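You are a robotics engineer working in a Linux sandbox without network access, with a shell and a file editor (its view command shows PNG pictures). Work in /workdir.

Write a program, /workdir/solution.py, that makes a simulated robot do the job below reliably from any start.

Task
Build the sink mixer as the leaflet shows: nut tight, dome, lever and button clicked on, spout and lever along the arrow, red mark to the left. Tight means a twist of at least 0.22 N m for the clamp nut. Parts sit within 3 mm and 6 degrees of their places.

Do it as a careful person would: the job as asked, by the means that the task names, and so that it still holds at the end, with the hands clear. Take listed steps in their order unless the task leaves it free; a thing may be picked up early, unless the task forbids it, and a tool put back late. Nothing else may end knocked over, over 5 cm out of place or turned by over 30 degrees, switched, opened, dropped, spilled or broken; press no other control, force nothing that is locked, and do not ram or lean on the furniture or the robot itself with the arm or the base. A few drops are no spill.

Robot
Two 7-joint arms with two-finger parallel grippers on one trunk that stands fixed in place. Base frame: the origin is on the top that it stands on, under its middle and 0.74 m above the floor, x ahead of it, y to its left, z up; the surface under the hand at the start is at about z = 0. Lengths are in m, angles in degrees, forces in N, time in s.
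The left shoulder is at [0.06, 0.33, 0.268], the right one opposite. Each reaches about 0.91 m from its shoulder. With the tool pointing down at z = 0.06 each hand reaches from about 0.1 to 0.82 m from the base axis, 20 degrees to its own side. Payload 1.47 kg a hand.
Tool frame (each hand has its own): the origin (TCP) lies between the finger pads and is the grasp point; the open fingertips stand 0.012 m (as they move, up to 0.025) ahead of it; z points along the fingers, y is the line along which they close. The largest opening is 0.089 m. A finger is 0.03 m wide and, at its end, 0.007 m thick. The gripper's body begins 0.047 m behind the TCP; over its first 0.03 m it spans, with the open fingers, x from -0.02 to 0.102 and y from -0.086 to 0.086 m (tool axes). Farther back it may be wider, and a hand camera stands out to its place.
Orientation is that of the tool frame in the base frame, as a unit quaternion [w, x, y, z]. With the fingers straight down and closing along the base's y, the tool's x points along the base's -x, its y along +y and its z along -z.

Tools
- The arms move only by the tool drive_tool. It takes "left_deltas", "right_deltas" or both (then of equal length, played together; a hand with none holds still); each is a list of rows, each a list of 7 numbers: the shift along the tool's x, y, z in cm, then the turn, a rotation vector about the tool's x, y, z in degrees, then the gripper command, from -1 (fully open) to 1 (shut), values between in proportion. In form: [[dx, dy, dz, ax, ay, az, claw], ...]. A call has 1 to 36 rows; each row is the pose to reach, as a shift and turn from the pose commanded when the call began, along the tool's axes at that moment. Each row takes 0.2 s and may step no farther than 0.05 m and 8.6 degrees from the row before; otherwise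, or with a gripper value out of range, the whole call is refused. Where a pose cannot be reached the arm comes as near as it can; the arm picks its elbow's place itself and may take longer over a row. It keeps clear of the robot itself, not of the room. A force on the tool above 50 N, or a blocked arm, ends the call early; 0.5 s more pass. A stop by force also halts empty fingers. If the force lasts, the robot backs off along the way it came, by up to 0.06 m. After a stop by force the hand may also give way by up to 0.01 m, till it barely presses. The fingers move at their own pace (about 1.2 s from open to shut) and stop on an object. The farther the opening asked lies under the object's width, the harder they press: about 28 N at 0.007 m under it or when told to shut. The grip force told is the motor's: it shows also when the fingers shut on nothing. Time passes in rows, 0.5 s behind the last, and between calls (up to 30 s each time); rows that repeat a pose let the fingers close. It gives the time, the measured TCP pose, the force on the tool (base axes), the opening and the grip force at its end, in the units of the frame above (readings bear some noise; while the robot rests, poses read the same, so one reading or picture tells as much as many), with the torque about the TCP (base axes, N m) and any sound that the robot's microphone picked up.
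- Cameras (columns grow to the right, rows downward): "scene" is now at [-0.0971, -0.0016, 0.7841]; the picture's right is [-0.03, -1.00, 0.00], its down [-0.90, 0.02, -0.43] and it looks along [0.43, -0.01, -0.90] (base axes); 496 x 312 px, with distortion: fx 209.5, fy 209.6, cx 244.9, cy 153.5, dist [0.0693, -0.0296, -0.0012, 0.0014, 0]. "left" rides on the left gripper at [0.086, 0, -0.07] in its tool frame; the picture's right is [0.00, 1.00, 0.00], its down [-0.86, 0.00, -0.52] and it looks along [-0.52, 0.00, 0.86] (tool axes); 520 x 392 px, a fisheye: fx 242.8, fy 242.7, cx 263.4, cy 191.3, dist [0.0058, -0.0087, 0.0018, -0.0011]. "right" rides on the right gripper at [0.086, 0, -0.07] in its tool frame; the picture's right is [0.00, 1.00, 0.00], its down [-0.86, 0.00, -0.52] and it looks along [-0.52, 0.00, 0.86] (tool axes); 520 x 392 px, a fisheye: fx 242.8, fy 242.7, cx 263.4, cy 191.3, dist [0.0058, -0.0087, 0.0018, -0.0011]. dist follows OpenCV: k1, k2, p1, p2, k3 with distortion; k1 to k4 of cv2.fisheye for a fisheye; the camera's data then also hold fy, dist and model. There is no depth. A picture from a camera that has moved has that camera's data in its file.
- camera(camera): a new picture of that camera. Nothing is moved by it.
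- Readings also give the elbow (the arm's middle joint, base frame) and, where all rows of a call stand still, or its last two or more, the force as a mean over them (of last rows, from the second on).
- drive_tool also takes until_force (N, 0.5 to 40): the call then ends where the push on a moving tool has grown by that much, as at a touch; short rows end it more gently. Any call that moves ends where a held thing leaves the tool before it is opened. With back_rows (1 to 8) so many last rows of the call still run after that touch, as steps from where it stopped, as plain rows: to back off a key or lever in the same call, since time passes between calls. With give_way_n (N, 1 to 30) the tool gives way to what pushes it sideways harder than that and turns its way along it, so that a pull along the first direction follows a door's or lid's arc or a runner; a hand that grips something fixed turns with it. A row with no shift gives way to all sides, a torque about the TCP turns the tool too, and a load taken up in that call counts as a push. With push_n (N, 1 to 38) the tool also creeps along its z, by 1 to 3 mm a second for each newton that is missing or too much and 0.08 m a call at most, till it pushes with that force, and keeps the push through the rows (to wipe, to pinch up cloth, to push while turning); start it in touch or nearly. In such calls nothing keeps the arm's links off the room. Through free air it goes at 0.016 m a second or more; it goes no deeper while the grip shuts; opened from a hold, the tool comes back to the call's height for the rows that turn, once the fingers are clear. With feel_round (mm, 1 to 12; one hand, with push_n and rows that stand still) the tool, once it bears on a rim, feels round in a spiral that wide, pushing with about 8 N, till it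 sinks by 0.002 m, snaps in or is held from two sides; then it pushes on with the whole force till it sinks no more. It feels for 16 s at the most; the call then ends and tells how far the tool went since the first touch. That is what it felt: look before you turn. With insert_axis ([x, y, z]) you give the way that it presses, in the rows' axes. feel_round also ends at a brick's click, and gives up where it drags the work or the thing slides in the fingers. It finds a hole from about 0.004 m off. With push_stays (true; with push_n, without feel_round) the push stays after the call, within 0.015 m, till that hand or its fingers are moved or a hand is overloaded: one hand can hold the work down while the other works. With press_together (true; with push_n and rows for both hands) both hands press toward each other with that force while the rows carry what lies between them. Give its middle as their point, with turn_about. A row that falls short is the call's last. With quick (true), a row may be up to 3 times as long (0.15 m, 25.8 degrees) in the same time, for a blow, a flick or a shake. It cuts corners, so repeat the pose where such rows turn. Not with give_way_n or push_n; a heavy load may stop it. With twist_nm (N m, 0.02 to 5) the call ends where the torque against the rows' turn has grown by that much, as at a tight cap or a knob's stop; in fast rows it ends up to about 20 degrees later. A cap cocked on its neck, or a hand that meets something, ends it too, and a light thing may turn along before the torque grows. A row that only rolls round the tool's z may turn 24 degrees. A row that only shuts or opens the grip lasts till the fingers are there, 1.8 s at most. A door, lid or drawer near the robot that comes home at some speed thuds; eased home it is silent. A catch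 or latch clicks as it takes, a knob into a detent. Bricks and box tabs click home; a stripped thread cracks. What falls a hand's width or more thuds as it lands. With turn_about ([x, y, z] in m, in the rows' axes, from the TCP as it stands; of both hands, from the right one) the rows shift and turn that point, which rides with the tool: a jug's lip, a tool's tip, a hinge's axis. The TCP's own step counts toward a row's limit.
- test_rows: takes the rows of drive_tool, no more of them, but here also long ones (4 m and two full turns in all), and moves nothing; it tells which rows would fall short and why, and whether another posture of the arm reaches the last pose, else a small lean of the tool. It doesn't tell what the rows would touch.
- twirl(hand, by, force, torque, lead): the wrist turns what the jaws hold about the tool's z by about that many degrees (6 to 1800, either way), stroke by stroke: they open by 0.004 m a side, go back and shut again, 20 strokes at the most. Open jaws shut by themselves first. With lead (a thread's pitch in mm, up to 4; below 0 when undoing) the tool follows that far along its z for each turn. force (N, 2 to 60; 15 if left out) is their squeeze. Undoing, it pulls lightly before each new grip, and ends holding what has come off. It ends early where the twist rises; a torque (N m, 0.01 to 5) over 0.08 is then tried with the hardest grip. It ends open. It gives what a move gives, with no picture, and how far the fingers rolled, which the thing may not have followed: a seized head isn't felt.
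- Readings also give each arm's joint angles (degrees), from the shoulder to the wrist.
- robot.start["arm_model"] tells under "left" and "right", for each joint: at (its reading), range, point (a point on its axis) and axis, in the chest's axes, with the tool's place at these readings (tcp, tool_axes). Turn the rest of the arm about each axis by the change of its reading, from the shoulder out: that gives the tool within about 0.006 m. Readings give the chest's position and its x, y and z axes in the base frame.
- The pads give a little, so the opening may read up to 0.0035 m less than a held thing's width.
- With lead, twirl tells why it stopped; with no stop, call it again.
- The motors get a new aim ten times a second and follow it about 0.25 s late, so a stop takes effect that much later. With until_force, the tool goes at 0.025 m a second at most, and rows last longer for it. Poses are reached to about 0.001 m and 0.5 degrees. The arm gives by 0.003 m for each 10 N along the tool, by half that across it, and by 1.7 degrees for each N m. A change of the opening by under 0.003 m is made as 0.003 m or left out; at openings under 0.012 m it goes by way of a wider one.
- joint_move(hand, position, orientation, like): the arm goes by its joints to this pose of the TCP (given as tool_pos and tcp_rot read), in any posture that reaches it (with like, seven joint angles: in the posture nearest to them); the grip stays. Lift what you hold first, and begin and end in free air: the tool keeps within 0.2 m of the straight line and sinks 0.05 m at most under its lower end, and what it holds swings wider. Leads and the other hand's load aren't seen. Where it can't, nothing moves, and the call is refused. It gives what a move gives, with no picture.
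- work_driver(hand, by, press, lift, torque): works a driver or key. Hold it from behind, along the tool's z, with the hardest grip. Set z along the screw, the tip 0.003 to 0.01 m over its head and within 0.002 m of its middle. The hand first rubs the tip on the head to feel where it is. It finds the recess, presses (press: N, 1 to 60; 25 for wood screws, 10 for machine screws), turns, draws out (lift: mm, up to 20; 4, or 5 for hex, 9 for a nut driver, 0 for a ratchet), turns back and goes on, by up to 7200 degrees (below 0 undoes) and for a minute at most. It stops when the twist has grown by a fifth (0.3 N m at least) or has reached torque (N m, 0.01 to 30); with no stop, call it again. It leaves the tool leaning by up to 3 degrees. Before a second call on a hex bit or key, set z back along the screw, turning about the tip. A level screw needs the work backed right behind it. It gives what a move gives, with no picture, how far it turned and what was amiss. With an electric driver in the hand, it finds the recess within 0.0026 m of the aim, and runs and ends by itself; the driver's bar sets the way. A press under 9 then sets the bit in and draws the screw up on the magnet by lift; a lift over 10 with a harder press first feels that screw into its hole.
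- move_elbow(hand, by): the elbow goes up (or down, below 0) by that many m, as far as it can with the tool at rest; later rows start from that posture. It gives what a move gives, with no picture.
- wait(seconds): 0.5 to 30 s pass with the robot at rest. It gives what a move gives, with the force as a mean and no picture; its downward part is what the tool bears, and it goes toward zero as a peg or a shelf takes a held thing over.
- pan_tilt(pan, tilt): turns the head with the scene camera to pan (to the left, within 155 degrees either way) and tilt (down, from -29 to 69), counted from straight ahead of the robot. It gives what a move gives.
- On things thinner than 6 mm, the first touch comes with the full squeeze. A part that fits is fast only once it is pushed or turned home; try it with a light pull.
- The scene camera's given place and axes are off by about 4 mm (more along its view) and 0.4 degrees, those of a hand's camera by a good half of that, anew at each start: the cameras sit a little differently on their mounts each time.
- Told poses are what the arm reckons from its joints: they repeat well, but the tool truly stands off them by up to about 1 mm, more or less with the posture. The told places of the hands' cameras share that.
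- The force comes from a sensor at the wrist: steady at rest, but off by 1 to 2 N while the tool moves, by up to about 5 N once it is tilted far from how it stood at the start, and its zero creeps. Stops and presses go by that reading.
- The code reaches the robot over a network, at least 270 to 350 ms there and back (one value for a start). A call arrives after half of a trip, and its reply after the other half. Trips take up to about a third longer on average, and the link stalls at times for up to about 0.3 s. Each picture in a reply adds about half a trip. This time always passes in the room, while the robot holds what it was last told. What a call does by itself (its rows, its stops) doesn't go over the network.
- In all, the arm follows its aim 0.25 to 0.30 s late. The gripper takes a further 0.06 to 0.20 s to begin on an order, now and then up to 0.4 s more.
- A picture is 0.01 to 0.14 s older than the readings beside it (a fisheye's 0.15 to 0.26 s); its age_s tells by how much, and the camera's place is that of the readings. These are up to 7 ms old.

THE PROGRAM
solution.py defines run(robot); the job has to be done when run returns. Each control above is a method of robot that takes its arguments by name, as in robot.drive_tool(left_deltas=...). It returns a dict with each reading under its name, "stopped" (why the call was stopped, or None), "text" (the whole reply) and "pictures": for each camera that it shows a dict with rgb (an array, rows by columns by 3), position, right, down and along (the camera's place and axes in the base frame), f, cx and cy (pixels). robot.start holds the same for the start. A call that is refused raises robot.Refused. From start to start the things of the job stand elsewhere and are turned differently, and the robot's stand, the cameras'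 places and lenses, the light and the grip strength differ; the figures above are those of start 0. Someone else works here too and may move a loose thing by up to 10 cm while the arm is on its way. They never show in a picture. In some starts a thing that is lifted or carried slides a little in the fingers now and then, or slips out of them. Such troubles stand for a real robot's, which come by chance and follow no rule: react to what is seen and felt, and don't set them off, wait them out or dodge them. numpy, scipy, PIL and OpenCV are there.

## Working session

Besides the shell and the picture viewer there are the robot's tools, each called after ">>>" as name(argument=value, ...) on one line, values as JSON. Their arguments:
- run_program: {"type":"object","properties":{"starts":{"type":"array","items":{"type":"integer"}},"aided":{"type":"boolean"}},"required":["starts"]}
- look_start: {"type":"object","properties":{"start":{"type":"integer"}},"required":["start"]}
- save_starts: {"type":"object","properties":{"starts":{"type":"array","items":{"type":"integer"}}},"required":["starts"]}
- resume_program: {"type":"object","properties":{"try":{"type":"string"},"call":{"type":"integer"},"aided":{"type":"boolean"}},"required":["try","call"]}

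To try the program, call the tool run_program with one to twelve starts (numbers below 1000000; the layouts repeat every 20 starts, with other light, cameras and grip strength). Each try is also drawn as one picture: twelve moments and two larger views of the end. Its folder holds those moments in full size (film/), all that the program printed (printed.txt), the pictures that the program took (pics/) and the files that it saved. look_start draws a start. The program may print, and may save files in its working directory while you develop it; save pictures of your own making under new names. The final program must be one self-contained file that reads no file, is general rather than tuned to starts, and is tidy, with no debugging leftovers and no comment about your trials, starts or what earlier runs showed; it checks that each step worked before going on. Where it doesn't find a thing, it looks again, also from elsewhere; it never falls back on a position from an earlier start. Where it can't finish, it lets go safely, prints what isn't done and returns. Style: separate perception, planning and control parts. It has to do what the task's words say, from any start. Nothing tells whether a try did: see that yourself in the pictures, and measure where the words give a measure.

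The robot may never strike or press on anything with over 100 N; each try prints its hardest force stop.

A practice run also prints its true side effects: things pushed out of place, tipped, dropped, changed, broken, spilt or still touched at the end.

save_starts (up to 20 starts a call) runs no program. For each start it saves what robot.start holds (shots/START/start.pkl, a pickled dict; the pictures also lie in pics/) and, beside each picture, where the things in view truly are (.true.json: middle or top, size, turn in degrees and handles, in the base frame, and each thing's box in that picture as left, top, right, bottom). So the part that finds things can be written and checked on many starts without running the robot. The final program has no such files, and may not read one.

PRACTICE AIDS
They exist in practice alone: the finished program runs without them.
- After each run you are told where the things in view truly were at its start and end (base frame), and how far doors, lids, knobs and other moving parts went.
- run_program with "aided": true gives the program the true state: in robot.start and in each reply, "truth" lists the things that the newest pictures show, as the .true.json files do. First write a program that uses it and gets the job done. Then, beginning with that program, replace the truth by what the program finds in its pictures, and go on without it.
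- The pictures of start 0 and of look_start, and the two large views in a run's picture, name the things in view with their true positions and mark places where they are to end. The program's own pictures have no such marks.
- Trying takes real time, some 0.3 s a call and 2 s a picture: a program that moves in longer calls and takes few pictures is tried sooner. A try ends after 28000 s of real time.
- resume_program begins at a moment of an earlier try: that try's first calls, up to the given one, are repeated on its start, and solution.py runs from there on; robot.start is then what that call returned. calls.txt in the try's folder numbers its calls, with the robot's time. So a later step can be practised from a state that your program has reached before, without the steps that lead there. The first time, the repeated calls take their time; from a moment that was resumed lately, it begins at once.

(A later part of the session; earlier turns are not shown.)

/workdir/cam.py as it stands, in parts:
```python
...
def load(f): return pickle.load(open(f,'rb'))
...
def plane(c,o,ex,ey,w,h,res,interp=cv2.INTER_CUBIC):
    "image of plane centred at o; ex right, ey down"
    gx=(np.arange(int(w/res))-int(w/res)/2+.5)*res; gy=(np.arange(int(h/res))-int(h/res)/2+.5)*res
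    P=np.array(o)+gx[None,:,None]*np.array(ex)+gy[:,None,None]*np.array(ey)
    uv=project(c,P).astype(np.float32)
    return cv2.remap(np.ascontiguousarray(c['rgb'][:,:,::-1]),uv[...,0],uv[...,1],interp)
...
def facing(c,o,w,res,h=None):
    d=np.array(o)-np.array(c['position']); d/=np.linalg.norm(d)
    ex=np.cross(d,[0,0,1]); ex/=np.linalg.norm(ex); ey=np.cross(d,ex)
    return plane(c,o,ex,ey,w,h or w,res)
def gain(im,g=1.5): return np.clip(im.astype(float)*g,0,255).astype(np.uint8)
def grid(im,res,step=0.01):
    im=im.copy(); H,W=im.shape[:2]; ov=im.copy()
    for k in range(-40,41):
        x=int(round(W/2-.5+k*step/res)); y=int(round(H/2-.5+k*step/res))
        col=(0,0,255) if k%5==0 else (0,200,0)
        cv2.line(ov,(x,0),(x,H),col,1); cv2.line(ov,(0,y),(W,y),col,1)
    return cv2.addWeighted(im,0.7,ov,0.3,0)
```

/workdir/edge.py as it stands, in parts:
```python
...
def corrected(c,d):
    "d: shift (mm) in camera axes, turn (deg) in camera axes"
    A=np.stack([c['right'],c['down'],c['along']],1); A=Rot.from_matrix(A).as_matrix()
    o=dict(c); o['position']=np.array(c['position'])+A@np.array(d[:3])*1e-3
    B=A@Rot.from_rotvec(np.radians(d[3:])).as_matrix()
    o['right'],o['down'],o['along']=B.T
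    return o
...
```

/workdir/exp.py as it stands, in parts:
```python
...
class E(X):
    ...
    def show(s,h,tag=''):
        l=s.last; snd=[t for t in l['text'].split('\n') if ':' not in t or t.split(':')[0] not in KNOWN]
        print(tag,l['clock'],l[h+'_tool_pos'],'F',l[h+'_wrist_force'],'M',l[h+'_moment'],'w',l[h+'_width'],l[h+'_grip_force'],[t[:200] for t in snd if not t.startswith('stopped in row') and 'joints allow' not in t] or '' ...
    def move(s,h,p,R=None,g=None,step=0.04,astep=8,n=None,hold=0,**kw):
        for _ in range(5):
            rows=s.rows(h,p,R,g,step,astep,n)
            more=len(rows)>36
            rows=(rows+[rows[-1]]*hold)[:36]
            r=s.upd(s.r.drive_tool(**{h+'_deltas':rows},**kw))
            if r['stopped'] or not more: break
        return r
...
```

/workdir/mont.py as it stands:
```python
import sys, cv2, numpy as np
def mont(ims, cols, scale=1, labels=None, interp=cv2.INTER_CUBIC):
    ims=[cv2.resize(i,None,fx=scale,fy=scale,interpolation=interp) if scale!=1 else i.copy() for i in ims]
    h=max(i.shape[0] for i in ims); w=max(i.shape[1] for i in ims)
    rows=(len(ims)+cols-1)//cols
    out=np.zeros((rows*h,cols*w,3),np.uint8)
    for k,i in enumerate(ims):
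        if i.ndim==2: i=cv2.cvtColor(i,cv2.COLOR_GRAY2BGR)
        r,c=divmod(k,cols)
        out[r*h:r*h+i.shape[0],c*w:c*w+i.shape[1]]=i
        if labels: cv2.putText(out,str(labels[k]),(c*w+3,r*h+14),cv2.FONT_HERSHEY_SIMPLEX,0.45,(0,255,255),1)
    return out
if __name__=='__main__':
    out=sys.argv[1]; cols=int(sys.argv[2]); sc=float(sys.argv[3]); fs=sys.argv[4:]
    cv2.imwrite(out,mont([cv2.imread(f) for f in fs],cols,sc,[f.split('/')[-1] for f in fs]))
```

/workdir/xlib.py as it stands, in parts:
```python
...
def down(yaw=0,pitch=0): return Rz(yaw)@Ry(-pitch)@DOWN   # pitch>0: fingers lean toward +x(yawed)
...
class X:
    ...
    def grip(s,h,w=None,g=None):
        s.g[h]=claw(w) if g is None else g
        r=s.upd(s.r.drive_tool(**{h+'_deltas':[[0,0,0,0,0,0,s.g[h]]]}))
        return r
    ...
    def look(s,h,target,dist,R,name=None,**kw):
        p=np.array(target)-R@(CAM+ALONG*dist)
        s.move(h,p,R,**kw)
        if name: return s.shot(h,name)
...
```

>>> resume_program(try="030_start0", call=331, aided=true)

```text
start 0: the program ran to its end; ended at 634 s after 41 calls; force stops 0; side effects: none; picture: runs/031_start0/film.png
truly, at the start (base frame, m): base ring middle [0.189, 0.269, 0.005], turned 114.0 degrees; slip ring middle [0.324, 0.41, 0.021], turned -75.0 degrees; swivel spout middle [0.495, 0.35, 0.021], turned -177.0 degrees; slip ring middle [0.347, 0.323, 0.021], turned -75.0 degrees; tap cartridge middle [0.241, -0.167, 0.033], turned -170.0 degrees; clamp nut middle [0.318, -0.307, 0.011], turned -8.0 degrees; dome cover middle [0.119, -0.143, 0.008], turned -8.0 degrees; tap lever middle [0.379, -0.15, 0.014], turned -106.0 degrees; index button middle [0.314, -0.24, 0.008], turned 18.0 degrees; mixer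 leaflet middle [0.662, 0.045, 0.133], turned -91.0 degrees; ring rest middle [0.335, 0.367, 0.012], turned -75.0 degrees
truly, at the end (base frame, m): base ring middle [0.36, 0.05, 0.035], turned 24.0 degrees; slip ring middle [0.36, 0.05, 0.088], turned -45.0 degrees; swivel spout middle [0.287, 0.051, 0.109], turned -91.0 degrees; slip ring middle [0.36, 0.05, 0.135], turned 42.0 degrees; tap cartridge middle [0.359, 0.05, 0.149], turned -91.0 degrees; clamp nut middle [0.36, 0.05, 0.15], turned -96.0 degrees; dome cover middle [0.36, 0.05, 0.159], turned 55.0 degrees; tap lever middle [0.319, 0.051, 0.183], turned -91.0 degrees; index button middle [0.36, 0.05, 0.197], turned -89.0 degrees; ring rest middle [0.335, 0.367, 0.012], turned -75.0 degrees; mixer leaflet middle [0.662, 0.045, 0.133], turned -91.0 degrees
start 571.9 [0.3608, 0.0505, 0.2261] F [0.2, 0.0, 0.2] M [0.0, 0.04, 0.0] w 0.0159 27.7 ['taken']
 in hand [-0.8 -0.6 26.1] {'centre': [0.36, 0.051, 0.2], 'size': [0.016, 0.016, 0.016], 'yaw': -90.0, 'tilt': 0, 'foot_top_z': [0.192, 0.208]}
feel 578.1 [0.3592, 0.0496, 0.2261] F [0.0, -0.3, 0.9] M [-0.01, 0.05, -0.01] w 0.0159 28.2 ['the right tool went since the first touch: [-0.0014, -0.001, 0.0001]']
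 in hand [ 0.4 -0.1 26.1] {'centre': [0.36, 0.05, 0.2], 'size': [0.016, 0.016, 0.016], 'yaw': -90.0, 'tilt': 1, 'foot_top_z': [0.191, 0.208]}
 in hand [-1.1  0.3 45.7] {'centre': [0.359, 0.05, 0.2], 'size': [0.016, 0.016, 0.016], 'yaw': -90.0, 'tilt': 0, 'foot_top_z': [0.192, 0.208]}
touch 586.8 [0.3595, 0.0501, 0.2223] F [0.4, -0.2, 0.4] M [-0.01, 0.08, 0.01] w 0.0255 0.2 
0.2223 3.4 False; 0.2222 7.3 False; 0.2222 9.9 False; 0.2219 13.8 False; 0.2219 17.5 False; 0.2219 21.2 False; 0.2218 22.9 False; 0.2208 28.7 : snap; 0.2209 29.7 False; 0.2209 31.4 False; 0.2209 35.2 False; 0.2208 38.8 False; 0.2208 42.3 False; [{'name': 'tap lever', 'centre': [0.319, 0.051, 0.183], 'size': [0.044, 0.127, 0.027], 'yaw': -91.0, 'tilt': 0, 'foot_top_z': [0.169, 0.196]}] [{'name': 'index button', 'centre': [0.36, 0.05, 0.198], 'size': [0.016, 0.016, 0.016], 'yaw': -89.0, 'tilt': 0, 'foot_top_z': [0.19, 0.206]}]
touch 613.7 [0.3599, 0.0493, 0.2306] F [0.1, -0.2, 0.6] M [0.01, 0.04, 0.0] w 0.0 22.0 
0.2305 3.3 False; 0.2304 7.4 False; 0.2303 11.1 False; 0.2299 14.8 False; 0.2299 18.6 False; 0.2297 22.4 False; 0.2296 23.4 False; 0.2289 28.4 : snap; 0.2288 32.1 False; 0.2288 34.0 False; 0.2288 37.7 False; 0.2288 41.4 False; [{'name': 'tap lever', 'centre': [0.319, 0.051, 0.183], 'size': [0.044, 0.127, 0.027], 'yaw': -91.0, 'tilt': 0, 'foot_top_z': [0.169, 0.196]}] [{'name': 'index button', 'centre': [0.36, 0.05, 0.197], 'size': [0.016, 0.016, 0.016], 'yaw': -89.0, 'tilt': 0, 'foot_top_z': [0.189, 0.205]}]
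```

```bash
cd /workdir; ls runs/030_start0/pics | head -12; ls runs/030_start0/pics | wc -l; cat runs/030_start0/pics/$(ls runs/030_start0/pics | grep right.json | tail -1); echo; ls runs/00[2-4]*/pics | head -20; python3 -c "
import pickle
d=pickle.load(open('shots/0/start.pkl','rb')); print(d.keys()); print({k:v for k,v in d['pictures']['left'].items() if k!='rgb'})"
```

```text
334_right.json
334_right.png
335_scene.json
335_scene.png
339_right.json
339_right.png
342_right.json
342_right.png
344_right.json
344_right.png
348_right.json
348_right.png
40
{"position": [0.4466, 0.0507, 0.2991], "right": [-0.0004, -1.0, 0.0006], "down": [-0.8525, 0.0006, 0.5227], "along": [-0.5227, -0.0003, -0.8525], "f": 242.8, "cx": 263.4, "cy": 191.3, "fy": 242.7, "dist": [0.0058, -0.0087, 0.0018, -0.0011], "model": "fisheye", "age_s": 0.196}
runs/002_start0/pics:
000_left.json
000_left.png
000_right.json
000_right.png
000_scene.json
000_scene.png
004_left.json
004_left.png
006_left.json
006_left.png
008_left.json
008_left.png
011_left.json
011_left.png
013_left.json
013_left.png
015_left.json
015_left.png
018_left.json
dict_keys(['stopped', 'text', 'clock', 'left_tool_pos', 'left_tcp_rot', 'left_wrist_force', 'left_moment', 'left_width', 'left_grip_force', 'left_joint angles', 'left_elbow', 'right_tool_pos', 'right_tcp_rot', 'right_wrist_force', 'right_moment', 'right_width', 'right_grip_force', 'right_joint angles', 'right_elbow', 'chest position', 'chest axes', 'head pan, tilt', 'pictures', 'arm_model'])
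{'position': array([0.2686, 0.1684, 0.4514]), 'right': array([-4.e-04,  1.e+00,  8.e-04]), 'down': array([ 8.559e-01, -1.000e-04,  5.171e-01]), 'along': array([ 0.5171,  0.0009, -0.8559]), 'f': 242.8, 'cx': 263.4, 'cy': 191.3, 'fy': 242.7, 'dist': array([ 0.0058, -0.0087,  0.0018, -0.0011]), 'model': 'fisheye', 'age_s': 0.202}
```

```bash
cd /workdir; python3 - <<'EOF'
from cam import *
from mont import mont
ims=[]
for s in range(20):
    d=load(f'shots/{s}/start.pkl'); c=d['pictures']['scene']
    ims.append(plane(c,[0.33,0,0.01],[0,-1,0],[-1,0,0],1.15,0.72,0.003))
cv2.imwrite('v/m.png',mont(ims,5,1,list(range(20))))
EOF
```

```text
(no output)
```

View /workdir/v/m.png

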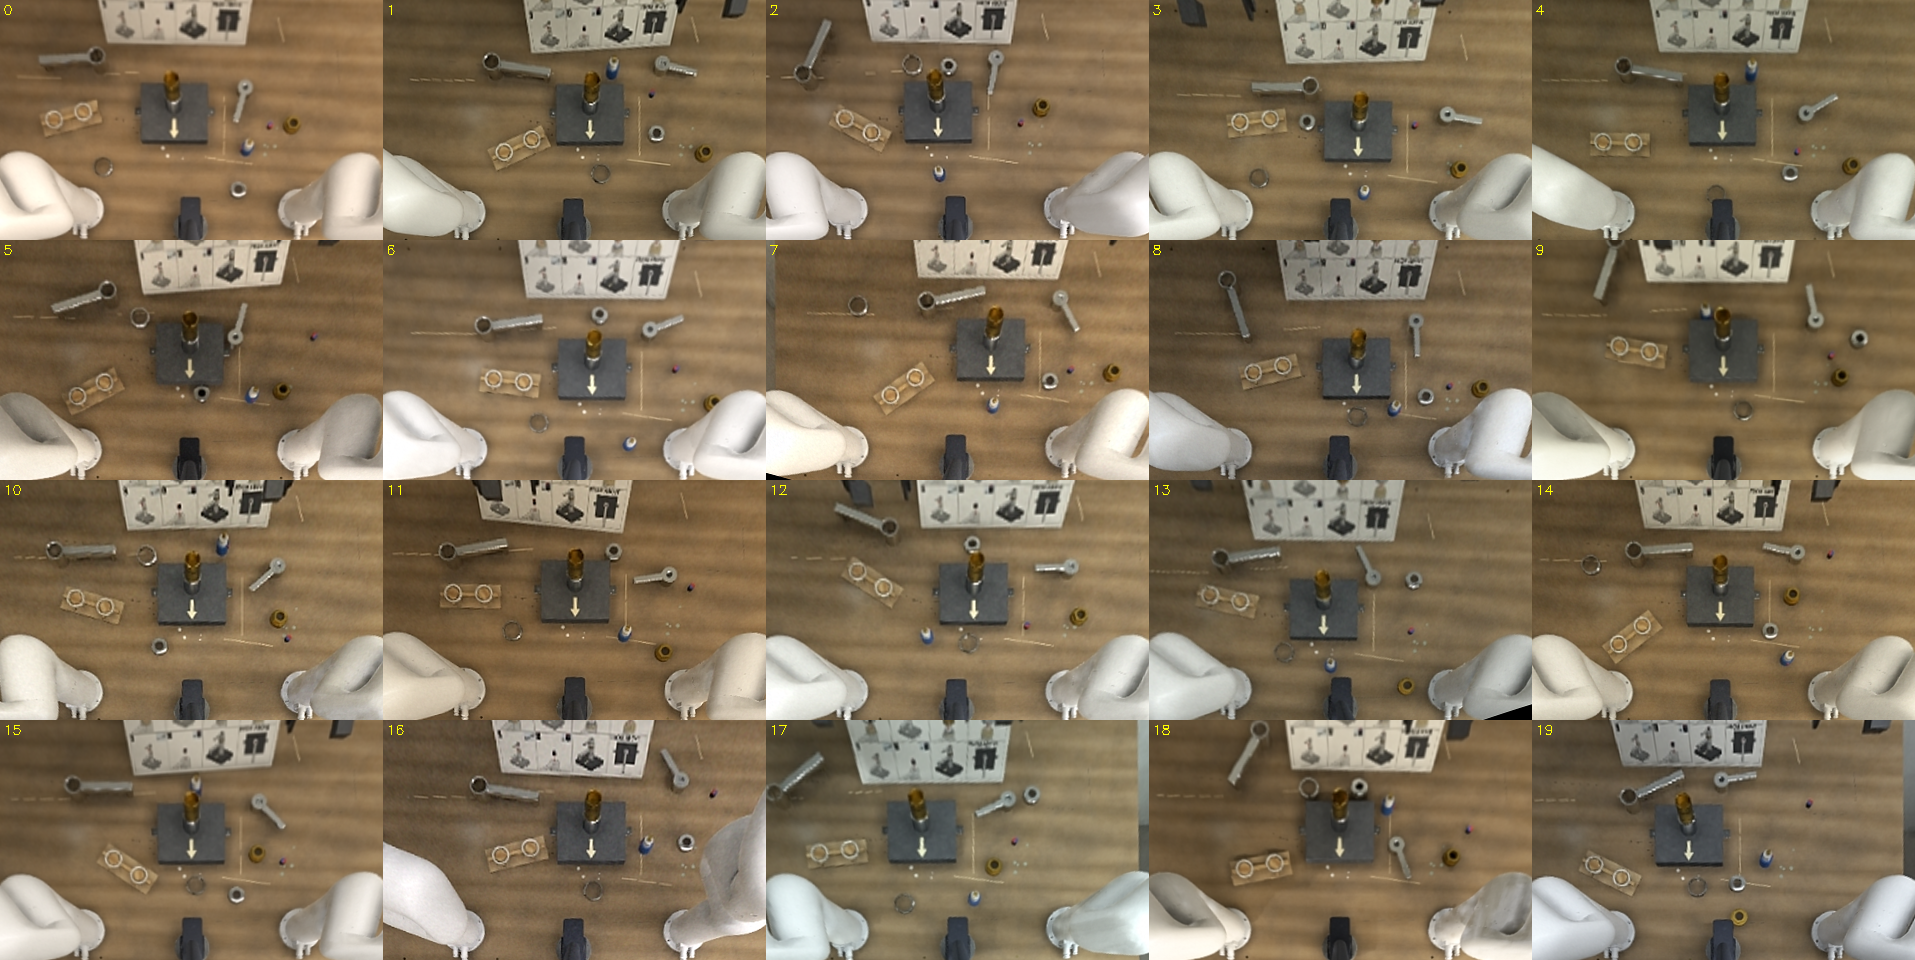

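```bash
cd /workdir; tail -1 runs/031_start0/calls.txt; cat > solution.py <<'EOF'
import sys; sys.path.insert(0,'/workdir')
from exp import *
def run(robot):
    x=E(robot); h='right'; x.g[h]=-1; x.g['left']=-0.5
    x.grip(h,g=-1)
    k=0
    x.move(h,[0.36,-0.08,0.3],down(90,0))
    for tgt,dist,yaw,pitch in [([*B,0.17],0.2,90,20),([*B,0.16],0.2,90,45),([*B,0.12],0.2,90,70),([*B,0.07],0.2,90,60),([0.27,0.05,0.1],0.2,90,75),([0.27,0.05,0.13],0.22,90,45)]:
        x.look(h,tgt,dist,down(yaw,pitch),f'side{k}'); x.show(h,'look'); k+=1
EOF
python3 -c "
from xlib import *
print(down(90,70)[:,2], down(90,70)[:,0])"
```

```text
372 634.1 s camera
[ 2.08653677e-16  9.39692621e-01 -3.42020143e-01] [-7.59437276e-17 -3.42020143e-01 -9.39692621e-01]
```

```bash
cd /workdir; cat > solution.py <<'EOF'
import sys; sys.path.insert(0,'/workdir')
from exp import *
def run(robot):
    x=E(robot); h='right'; x.g[h]=-1; x.g['left']=-0.5
    x.grip(h,g=-1)
    k=0
    x.move(h,[0.36,-0.1,0.3],down(-90,0)); x.move(h,[0.36,-0.1,0.3],down(0,0)); x.move(h,[0.36,-0.1,0.3],down(40,0))
    for tgt,dist,yaw,pitch in [([*B,0.17],0.17,50,15),([*B,0.18],0.17,70,55),([*B,0.14],0.17,70,55),([*B,0.07],0.18,70,45),([0.25,0.05,0.11],0.19,75,55),([0.27,0.05,0.15],0.2,70,30)]:
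        x.look(h,tgt,dist,down(yaw,pitch),f'side{k}'); x.show(h,'look'); k+=1
EOF
```

```text
(no output)
```

>>> resume_program(try="031_start0", call=372, aided=true)

```text
start 0: the program ran to its end; ended at 659 s after 16 calls; force stops 0; side effects: none; picture: runs/032_start0/film.png
truly, at the start (base frame, m): base ring middle [0.189, 0.269, 0.005], turned 114.0 degrees; slip ring middle [0.324, 0.41, 0.021], turned -75.0 degrees; swivel spout middle [0.495, 0.35, 0.021], turned -177.0 degrees; slip ring middle [0.347, 0.323, 0.021], turned -75.0 degrees; tap cartridge middle [0.241, -0.167, 0.033], turned -170.0 degrees; clamp nut middle [0.318, -0.307, 0.011], turned -8.0 degrees; dome cover middle [0.119, -0.143, 0.008], turned -8.0 degrees; tap lever middle [0.379, -0.15, 0.014], turned -106.0 degrees; index button middle [0.314, -0.24, 0.008], turned 18.0 degrees; mixer leaflet middle [0.662, 0.045, 0.133], turned -91.0 degrees; ring rest middle [0.335, 0.367, 0.012], turned -75.0 degrees
truly, at the end (base frame, m): base ring middle [0.36, 0.05, 0.035], turned 24.0 degrees; slip ring middle [0.36, 0.05, 0.088], turned -45.0 degrees; swivel spout middle [0.287, 0.051, 0.109], turned -91.0 degrees; slip ring middle [0.36, 0.05, 0.135], turned 42.0 degrees; clamp nut middle [0.36, 0.05, 0.15], turned -96.0 degrees; dome cover middle [0.36, 0.05, 0.159], turned 55.0 degrees; tap lever middle [0.319, 0.051, 0.183], turned -91.0 degrees; index button middle [0.36, 0.05, 0.197], turned -89.0 degrees; ring rest middle [0.335, 0.367, 0.012], turned -75.0 degrees; mixer leaflet middle [0.662, 0.045, 0.133], turned -91.0 degrees
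look 647.1 [0.3449, 0.0344, 0.2427] F [0.1, -0.3, -0.3] M [0.05, 0.01, 0.01] w 0.0887 0.1 ['taken']
look 649.7 [0.3378, -0.0088, 0.2215] F [-0.5, -0.2, -0.4] M [0.07, -0.05, -0.04] w 0.0887 0.0 ['taken']
look 651.6 [0.3394, -0.0091, 0.1815] F [-0.5, -0.4, -0.8] M [0.12, -0.04, -0.05] w 0.0887 0.1 ['taken']
look 653.6 [0.3373, -0.0098, 0.125] F [0.2, -0.2, -0.6] M [0.09, 0.0, 0.02] w 0.0887 0.2 ['taken']
look 655.6 [0.229, -0.0307, 0.1523] F [-0.2, -0.4, -0.5] M [0.09, 0.0, -0.01] w 0.0887 0.0 ['taken']
look 657.9 [0.2472, -0.0113, 0.2288] F [-0.8, -0.5, -0.3] M [0.08, -0.1, -0.04] w 0.0887 0.1 ['taken']
```

```bash
cd /workdir; python3 - <<'EOF'
from cam import *
from edge import corrected
from mont import mont
B=[0.3597,0.0503]
ims=[]
D=[-2.6,0.25,1.0,-0.3,-0.36,0.6]
for k,z in [(0,0.17),(1,0.17),(2,0.13),(3,0.07)]:
    c=corrected(load(f'runs/032_start0/side{k}.pkl'),D)
    ims.append(grid(gain(facing(c,[*B,z],0.1,0.0002),1.3),0.0002))
a=mont(ims,4)
c=corrected(load(f'runs/032_start0/side4.pkl'),D); b=grid(gain(plane(c,[0.28,0.039,0.14],[1,0,0],[0,0,-1],0.25,0.15,0.00025),1.3),0.00025)
c=corrected(load(f'runs/032_start0/side5.pkl'),D); d=grid(gain(plane(c,[0.28,0.041,0.14],[1,0,0],[0,0,-1],0.25,0.15,0.00025),1.3),0.00025)
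cv2.imwrite('v/m.png',np.vstack([a,np.hstack([b,d])]))
EOF
```

```text
(no output)
```

View /workdir/v/m.png

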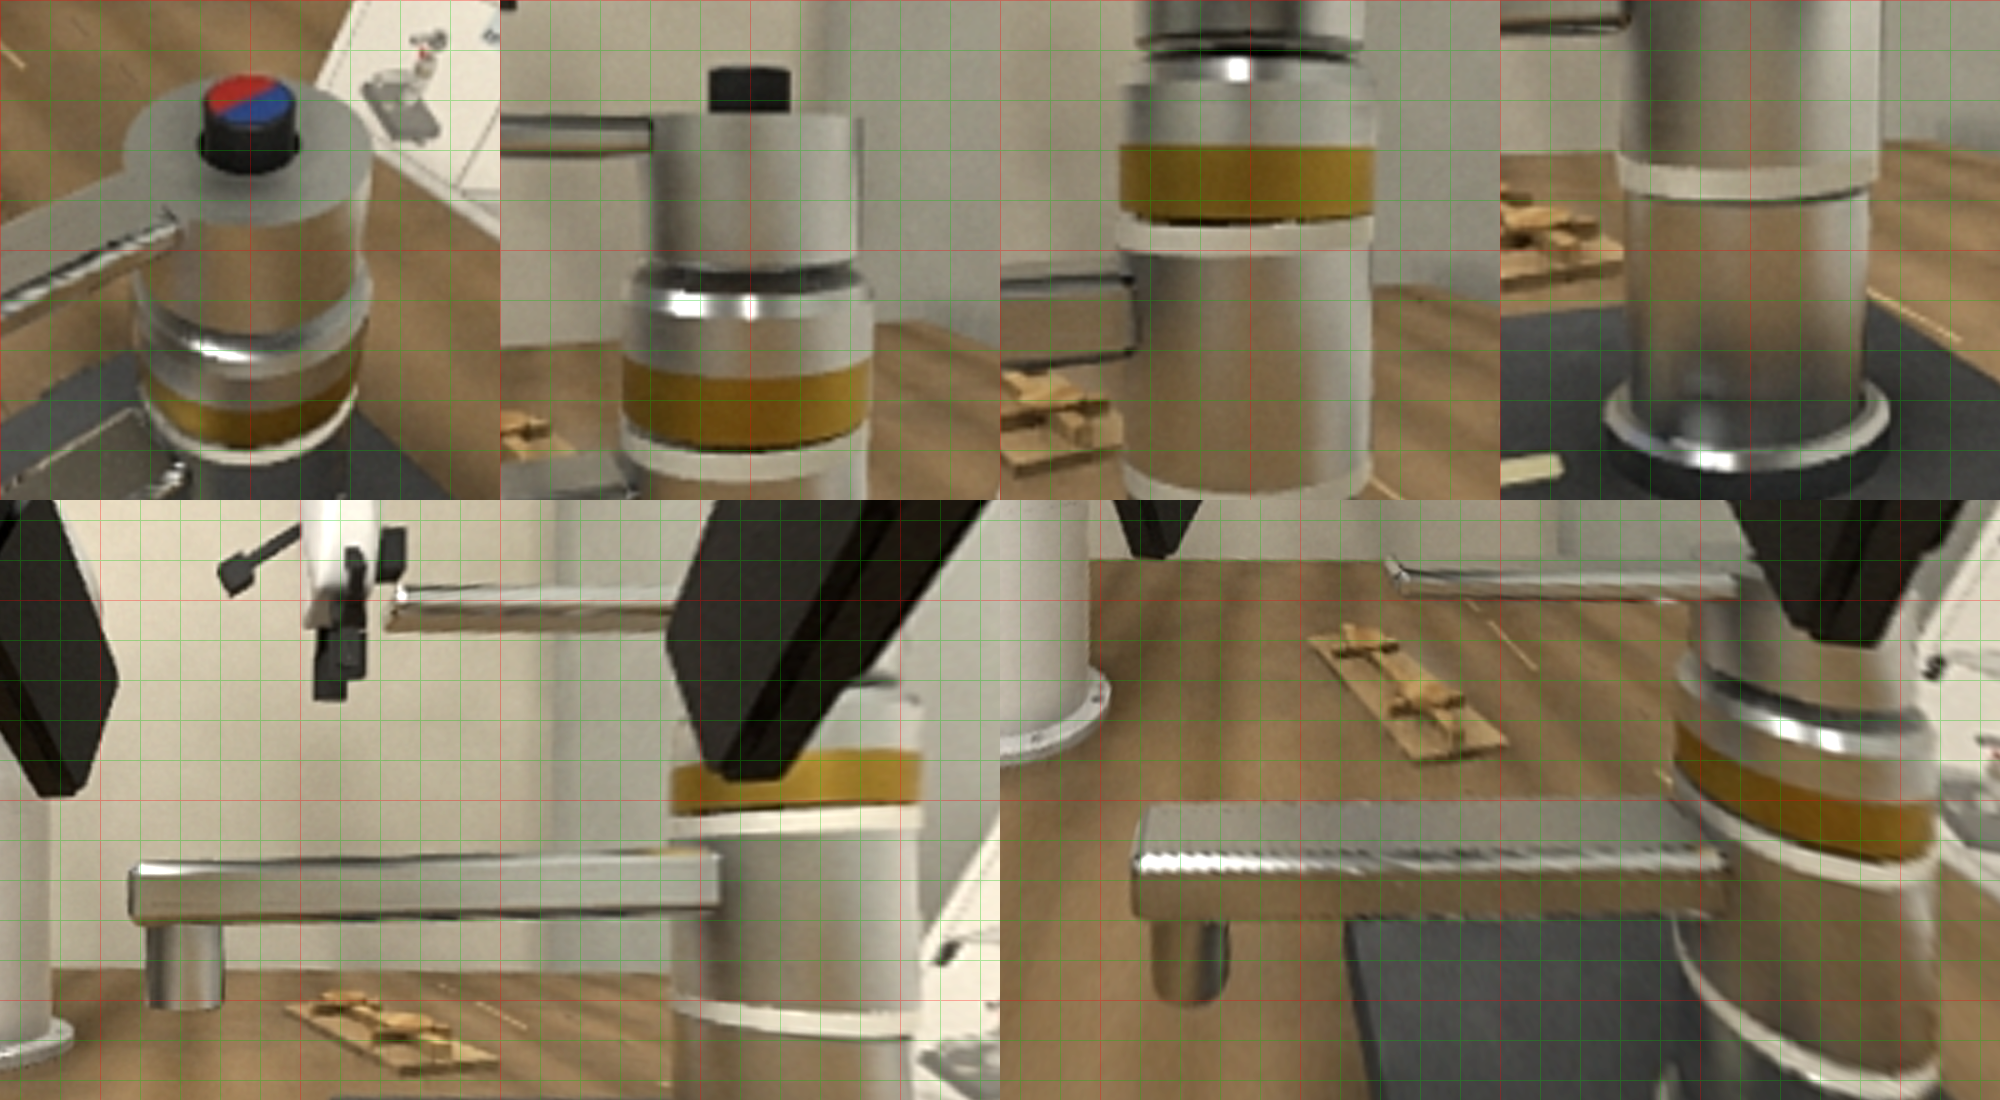

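```bash
cd /workdir; python3 - <<'EOF'
from cam import *
from mont import mont
np.set_printoptions(precision=2,suppress=True,linewidth=170)
ims=[]
for s in range(20):
    d=load(f'shots/{s}/start.pkl')
    out=[]
    for h in ('left','right','scene'):
        c=d['pictures'][h]; im=c['rgb'].astype(float)
        t=plane(c,[0.4,0.25 if h=='left' else -0.25,0],[0,-1,0],[-1,0,0],0.3,0.2,0.003)[...,::-1].reshape(-1,3).astype(float)
        t=t[t.sum(1)>30]
        w=np.median(t,0); hs=np.median(im[350:385,220:300].reshape(-1,3),0) if h!='scene' else w
        noise=np.median(np.abs(im[1:-1,1:-1]-cv2.blur(im,(3,3))[1:-1,1:-1])[100:200,150:350])
        out.append(f'{h} wood {w} {np.log(w[[0,2]]/w[1])} '+(f'rel {np.log(hs[[0,2]]/hs[1])-np.log(w[[0,2]]/w[1])} {hs[1]/w[1]:.1f} n {noise:.1f}' if h!='scene' else ''))
        if h=='right' and s in (1,3,4,5,8,9,13,16,17,18,19,12): ims.append(c['rgb'][:260,40:480,::-1])
    print(s,' | '.join(out))
cv2.imwrite('v/m.png',mont(ims,4,1))
EOF
```

```text
0 left wood [104.  87.  65.] [ 0.18 -0.29] rel [-0.16  0.24] 1.7 n 0.6 | right wood [118.  96.  68.] [ 0.21 -0.34] rel [-0.16  0.25] 1.5 n 0.6 | scene wood [143. 111.  77.] [ 0.25 -0.37] 
1 left wood [126.  90.  57.] [ 0.34 -0.46] rel [-0.17  0.29] 1.9 n 0.6 | right wood [107.  92.  64.] [ 0.15 -0.36] rel [-0.15  0.25] 1.5 n 1.0 | scene wood [116.  96.  68.] [ 0.19 -0.34] 
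2 left wood [96. 87. 69.] [ 0.1  -0.23] rel [-0.16  0.25] 1.8 n 0.6 | right wood [132. 110.  80.] [ 0.18 -0.32] rel [-0.16  0.26] 1.5 n 0.7 | scene wood [135. 111.  82.] [ 0.2 -0.3] 
3 left wood [121. 100.  73.] [ 0.19 -0.31] rel [-0.17  0.27] 1.7 n 0.9 | right wood [123. 107.  84.] [ 0.14 -0.24] rel [-0.18  0.23] 1.5 n 0.6 | scene wood [127. 106.  75.] [ 0.18 -0.35] 
4 left wood [106.  88.  64.] [ 0.19 -0.32] rel [-0.14  0.25] 1.7 n 1.0 | right wood [109.  94.  70.] [ 0.15 -0.29] rel [-0.16  0.27] 1.6 n 1.2 | scene wood [115.  98.  67.] [ 0.16 -0.38] 
5 left wood [95. 75. 52.] [ 0.24 -0.37] rel [-0.17  0.29] 2.4 n 0.9 | right wood [112.  88.  62.] [ 0.24 -0.35] rel [-0.18  0.27] 2.2 n 1.0 | scene wood [117.  91.  62.] [ 0.25 -0.38] 
6 left wood [121. 101.  74.] [ 0.18 -0.31] rel [-0.15  0.26] 1.9 n 0.8 | right wood [136. 111.  85.] [ 0.2  -0.27] rel [-0.16  0.23] 1.8 n 0.9 | scene wood [143. 118.  89.] [ 0.19 -0.28] 
7 left wood [122.  94.  63.] [ 0.26 -0.4 ] rel [-0.17  0.3 ] 1.8 n 0.6 | right wood [128.  99.  70.] [ 0.26 -0.35] rel [-0.15  0.22] 1.5 n 1.3 | scene wood [138. 111.  81.] [ 0.22 -0.32] 
8 left wood [104.  83.  57.] [ 0.23 -0.38] rel [-0.18  0.31] 1.8 n 0.7 | right wood [124. 103.  75.] [ 0.19 -0.32] rel [-0.16  0.25] 1.5 n 0.7 | scene wood [120.  101.   75.5] [ 0.17 -0.29] 
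9 left wood [103.  86.  59.] [ 0.18 -0.38] rel [-0.16  0.29] 2.2 n 0.6 | right wood [132. 107.  74.] [ 0.21 -0.37] rel [-0.16  0.27] 2.2 n 1.1 | scene wood [113.  93.  62.] [ 0.19 -0.41] 
10 left wood [106.  88.  58.] [ 0.19 -0.42] rel [-0.16  0.3 ] 1.9 n 0.7 | right wood [125. 104.  75.] [ 0.18 -0.33] rel [-0.15  0.24] 1.3 n 0.9 | scene wood [140. 115.  81.] [ 0.2  -0.35] 
11 left wood [93. 73. 47.] [ 0.24 -0.44] rel [-0.16  0.32] 2.0 n 0.9 | right wood [120.  94.  65.] [ 0.24 -0.37] rel [-0.16  0.23] 1.5 n 0.4 | scene wood [129. 101.  67.] [ 0.24 -0.41] 
12 left wood [116.  94.  65.] [ 0.21 -0.37] rel [-0.15  0.28] 1.8 n 1.4 | right wood [121. 101.  73.] [ 0.18 -0.32] rel [-0.18  0.24] 1.4 n 0.6 | scene wood [138. 117.  87.] [ 0.17 -0.3 ] 
13 left wood [104.  87.  64.] [ 0.18 -0.31] rel [-0.15  0.23] 1.9 n 1.6 | right wood [118.  98.  71.] [ 0.19 -0.32] rel [-0.16  0.26] 1.4 n 0.8 | scene wood [118. 101.  74.] [ 0.16 -0.31] 
14 left wood [120.  99.  68.] [ 0.19 -0.38] rel [-0.16  0.26] 1.7 n 0.7 | right wood [123.  98.  65.] [ 0.23 -0.41] rel [-0.15  0.27] 1.5 n 0.7 | scene wood [128. 104.  69.] [ 0.21 -0.41] 
15 left wood [118.  96.  69.] [ 0.21 -0.33] rel [-0.16  0.27] 1.8 n 1.2 | right wood [132. 107.  77.] [ 0.21 -0.33] rel [-0.15  0.25] 1.4 n 0.7 | scene wood [133. 108.  78.] [ 0.21 -0.33] 
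16 left wood [106.  90.  66.] [ 0.16 -0.31] rel [-0.14  0.25] 1.7 n 0.8 | right wood [112.  94.  72.] [ 0.18 -0.27] rel [-0.16  0.24] 1.9 n 0.4 | scene wood [128. 106.  81.] [ 0.19 -0.27] 
17 left wood [99. 85. 66.] [ 0.15 -0.25] rel [-0.16  0.21] 1.9 n 0.7 | right wood [119. 106.  81.] [ 0.12 -0.27] rel [-0.14  0.23] 1.4 n 1.4 | scene wood [138. 124.  95.] [ 0.11 -0.27] 
18 left wood [61. 52. 35.] [ 0.16 -0.4 ] rel [-0.17  0.34] 2.7 n 0.8 | right wood [113.  93.  66.] [ 0.19 -0.34] rel [-0.15  0.23] 1.8 n 1.2 | scene wood [125. 102.  72.] [ 0.2  -0.35] 
19 left wood [102.  86.  70.] [ 0.17 -0.21] rel [-0.17  0.18] 1.7 n 1.0 | right wood [130. 105.  75.] [ 0.21 -0.34] rel [-0.16  0.27] 1.3 n 0.8 | scene wood [126. 109.  84.] [ 0.14 -0.26] 
```

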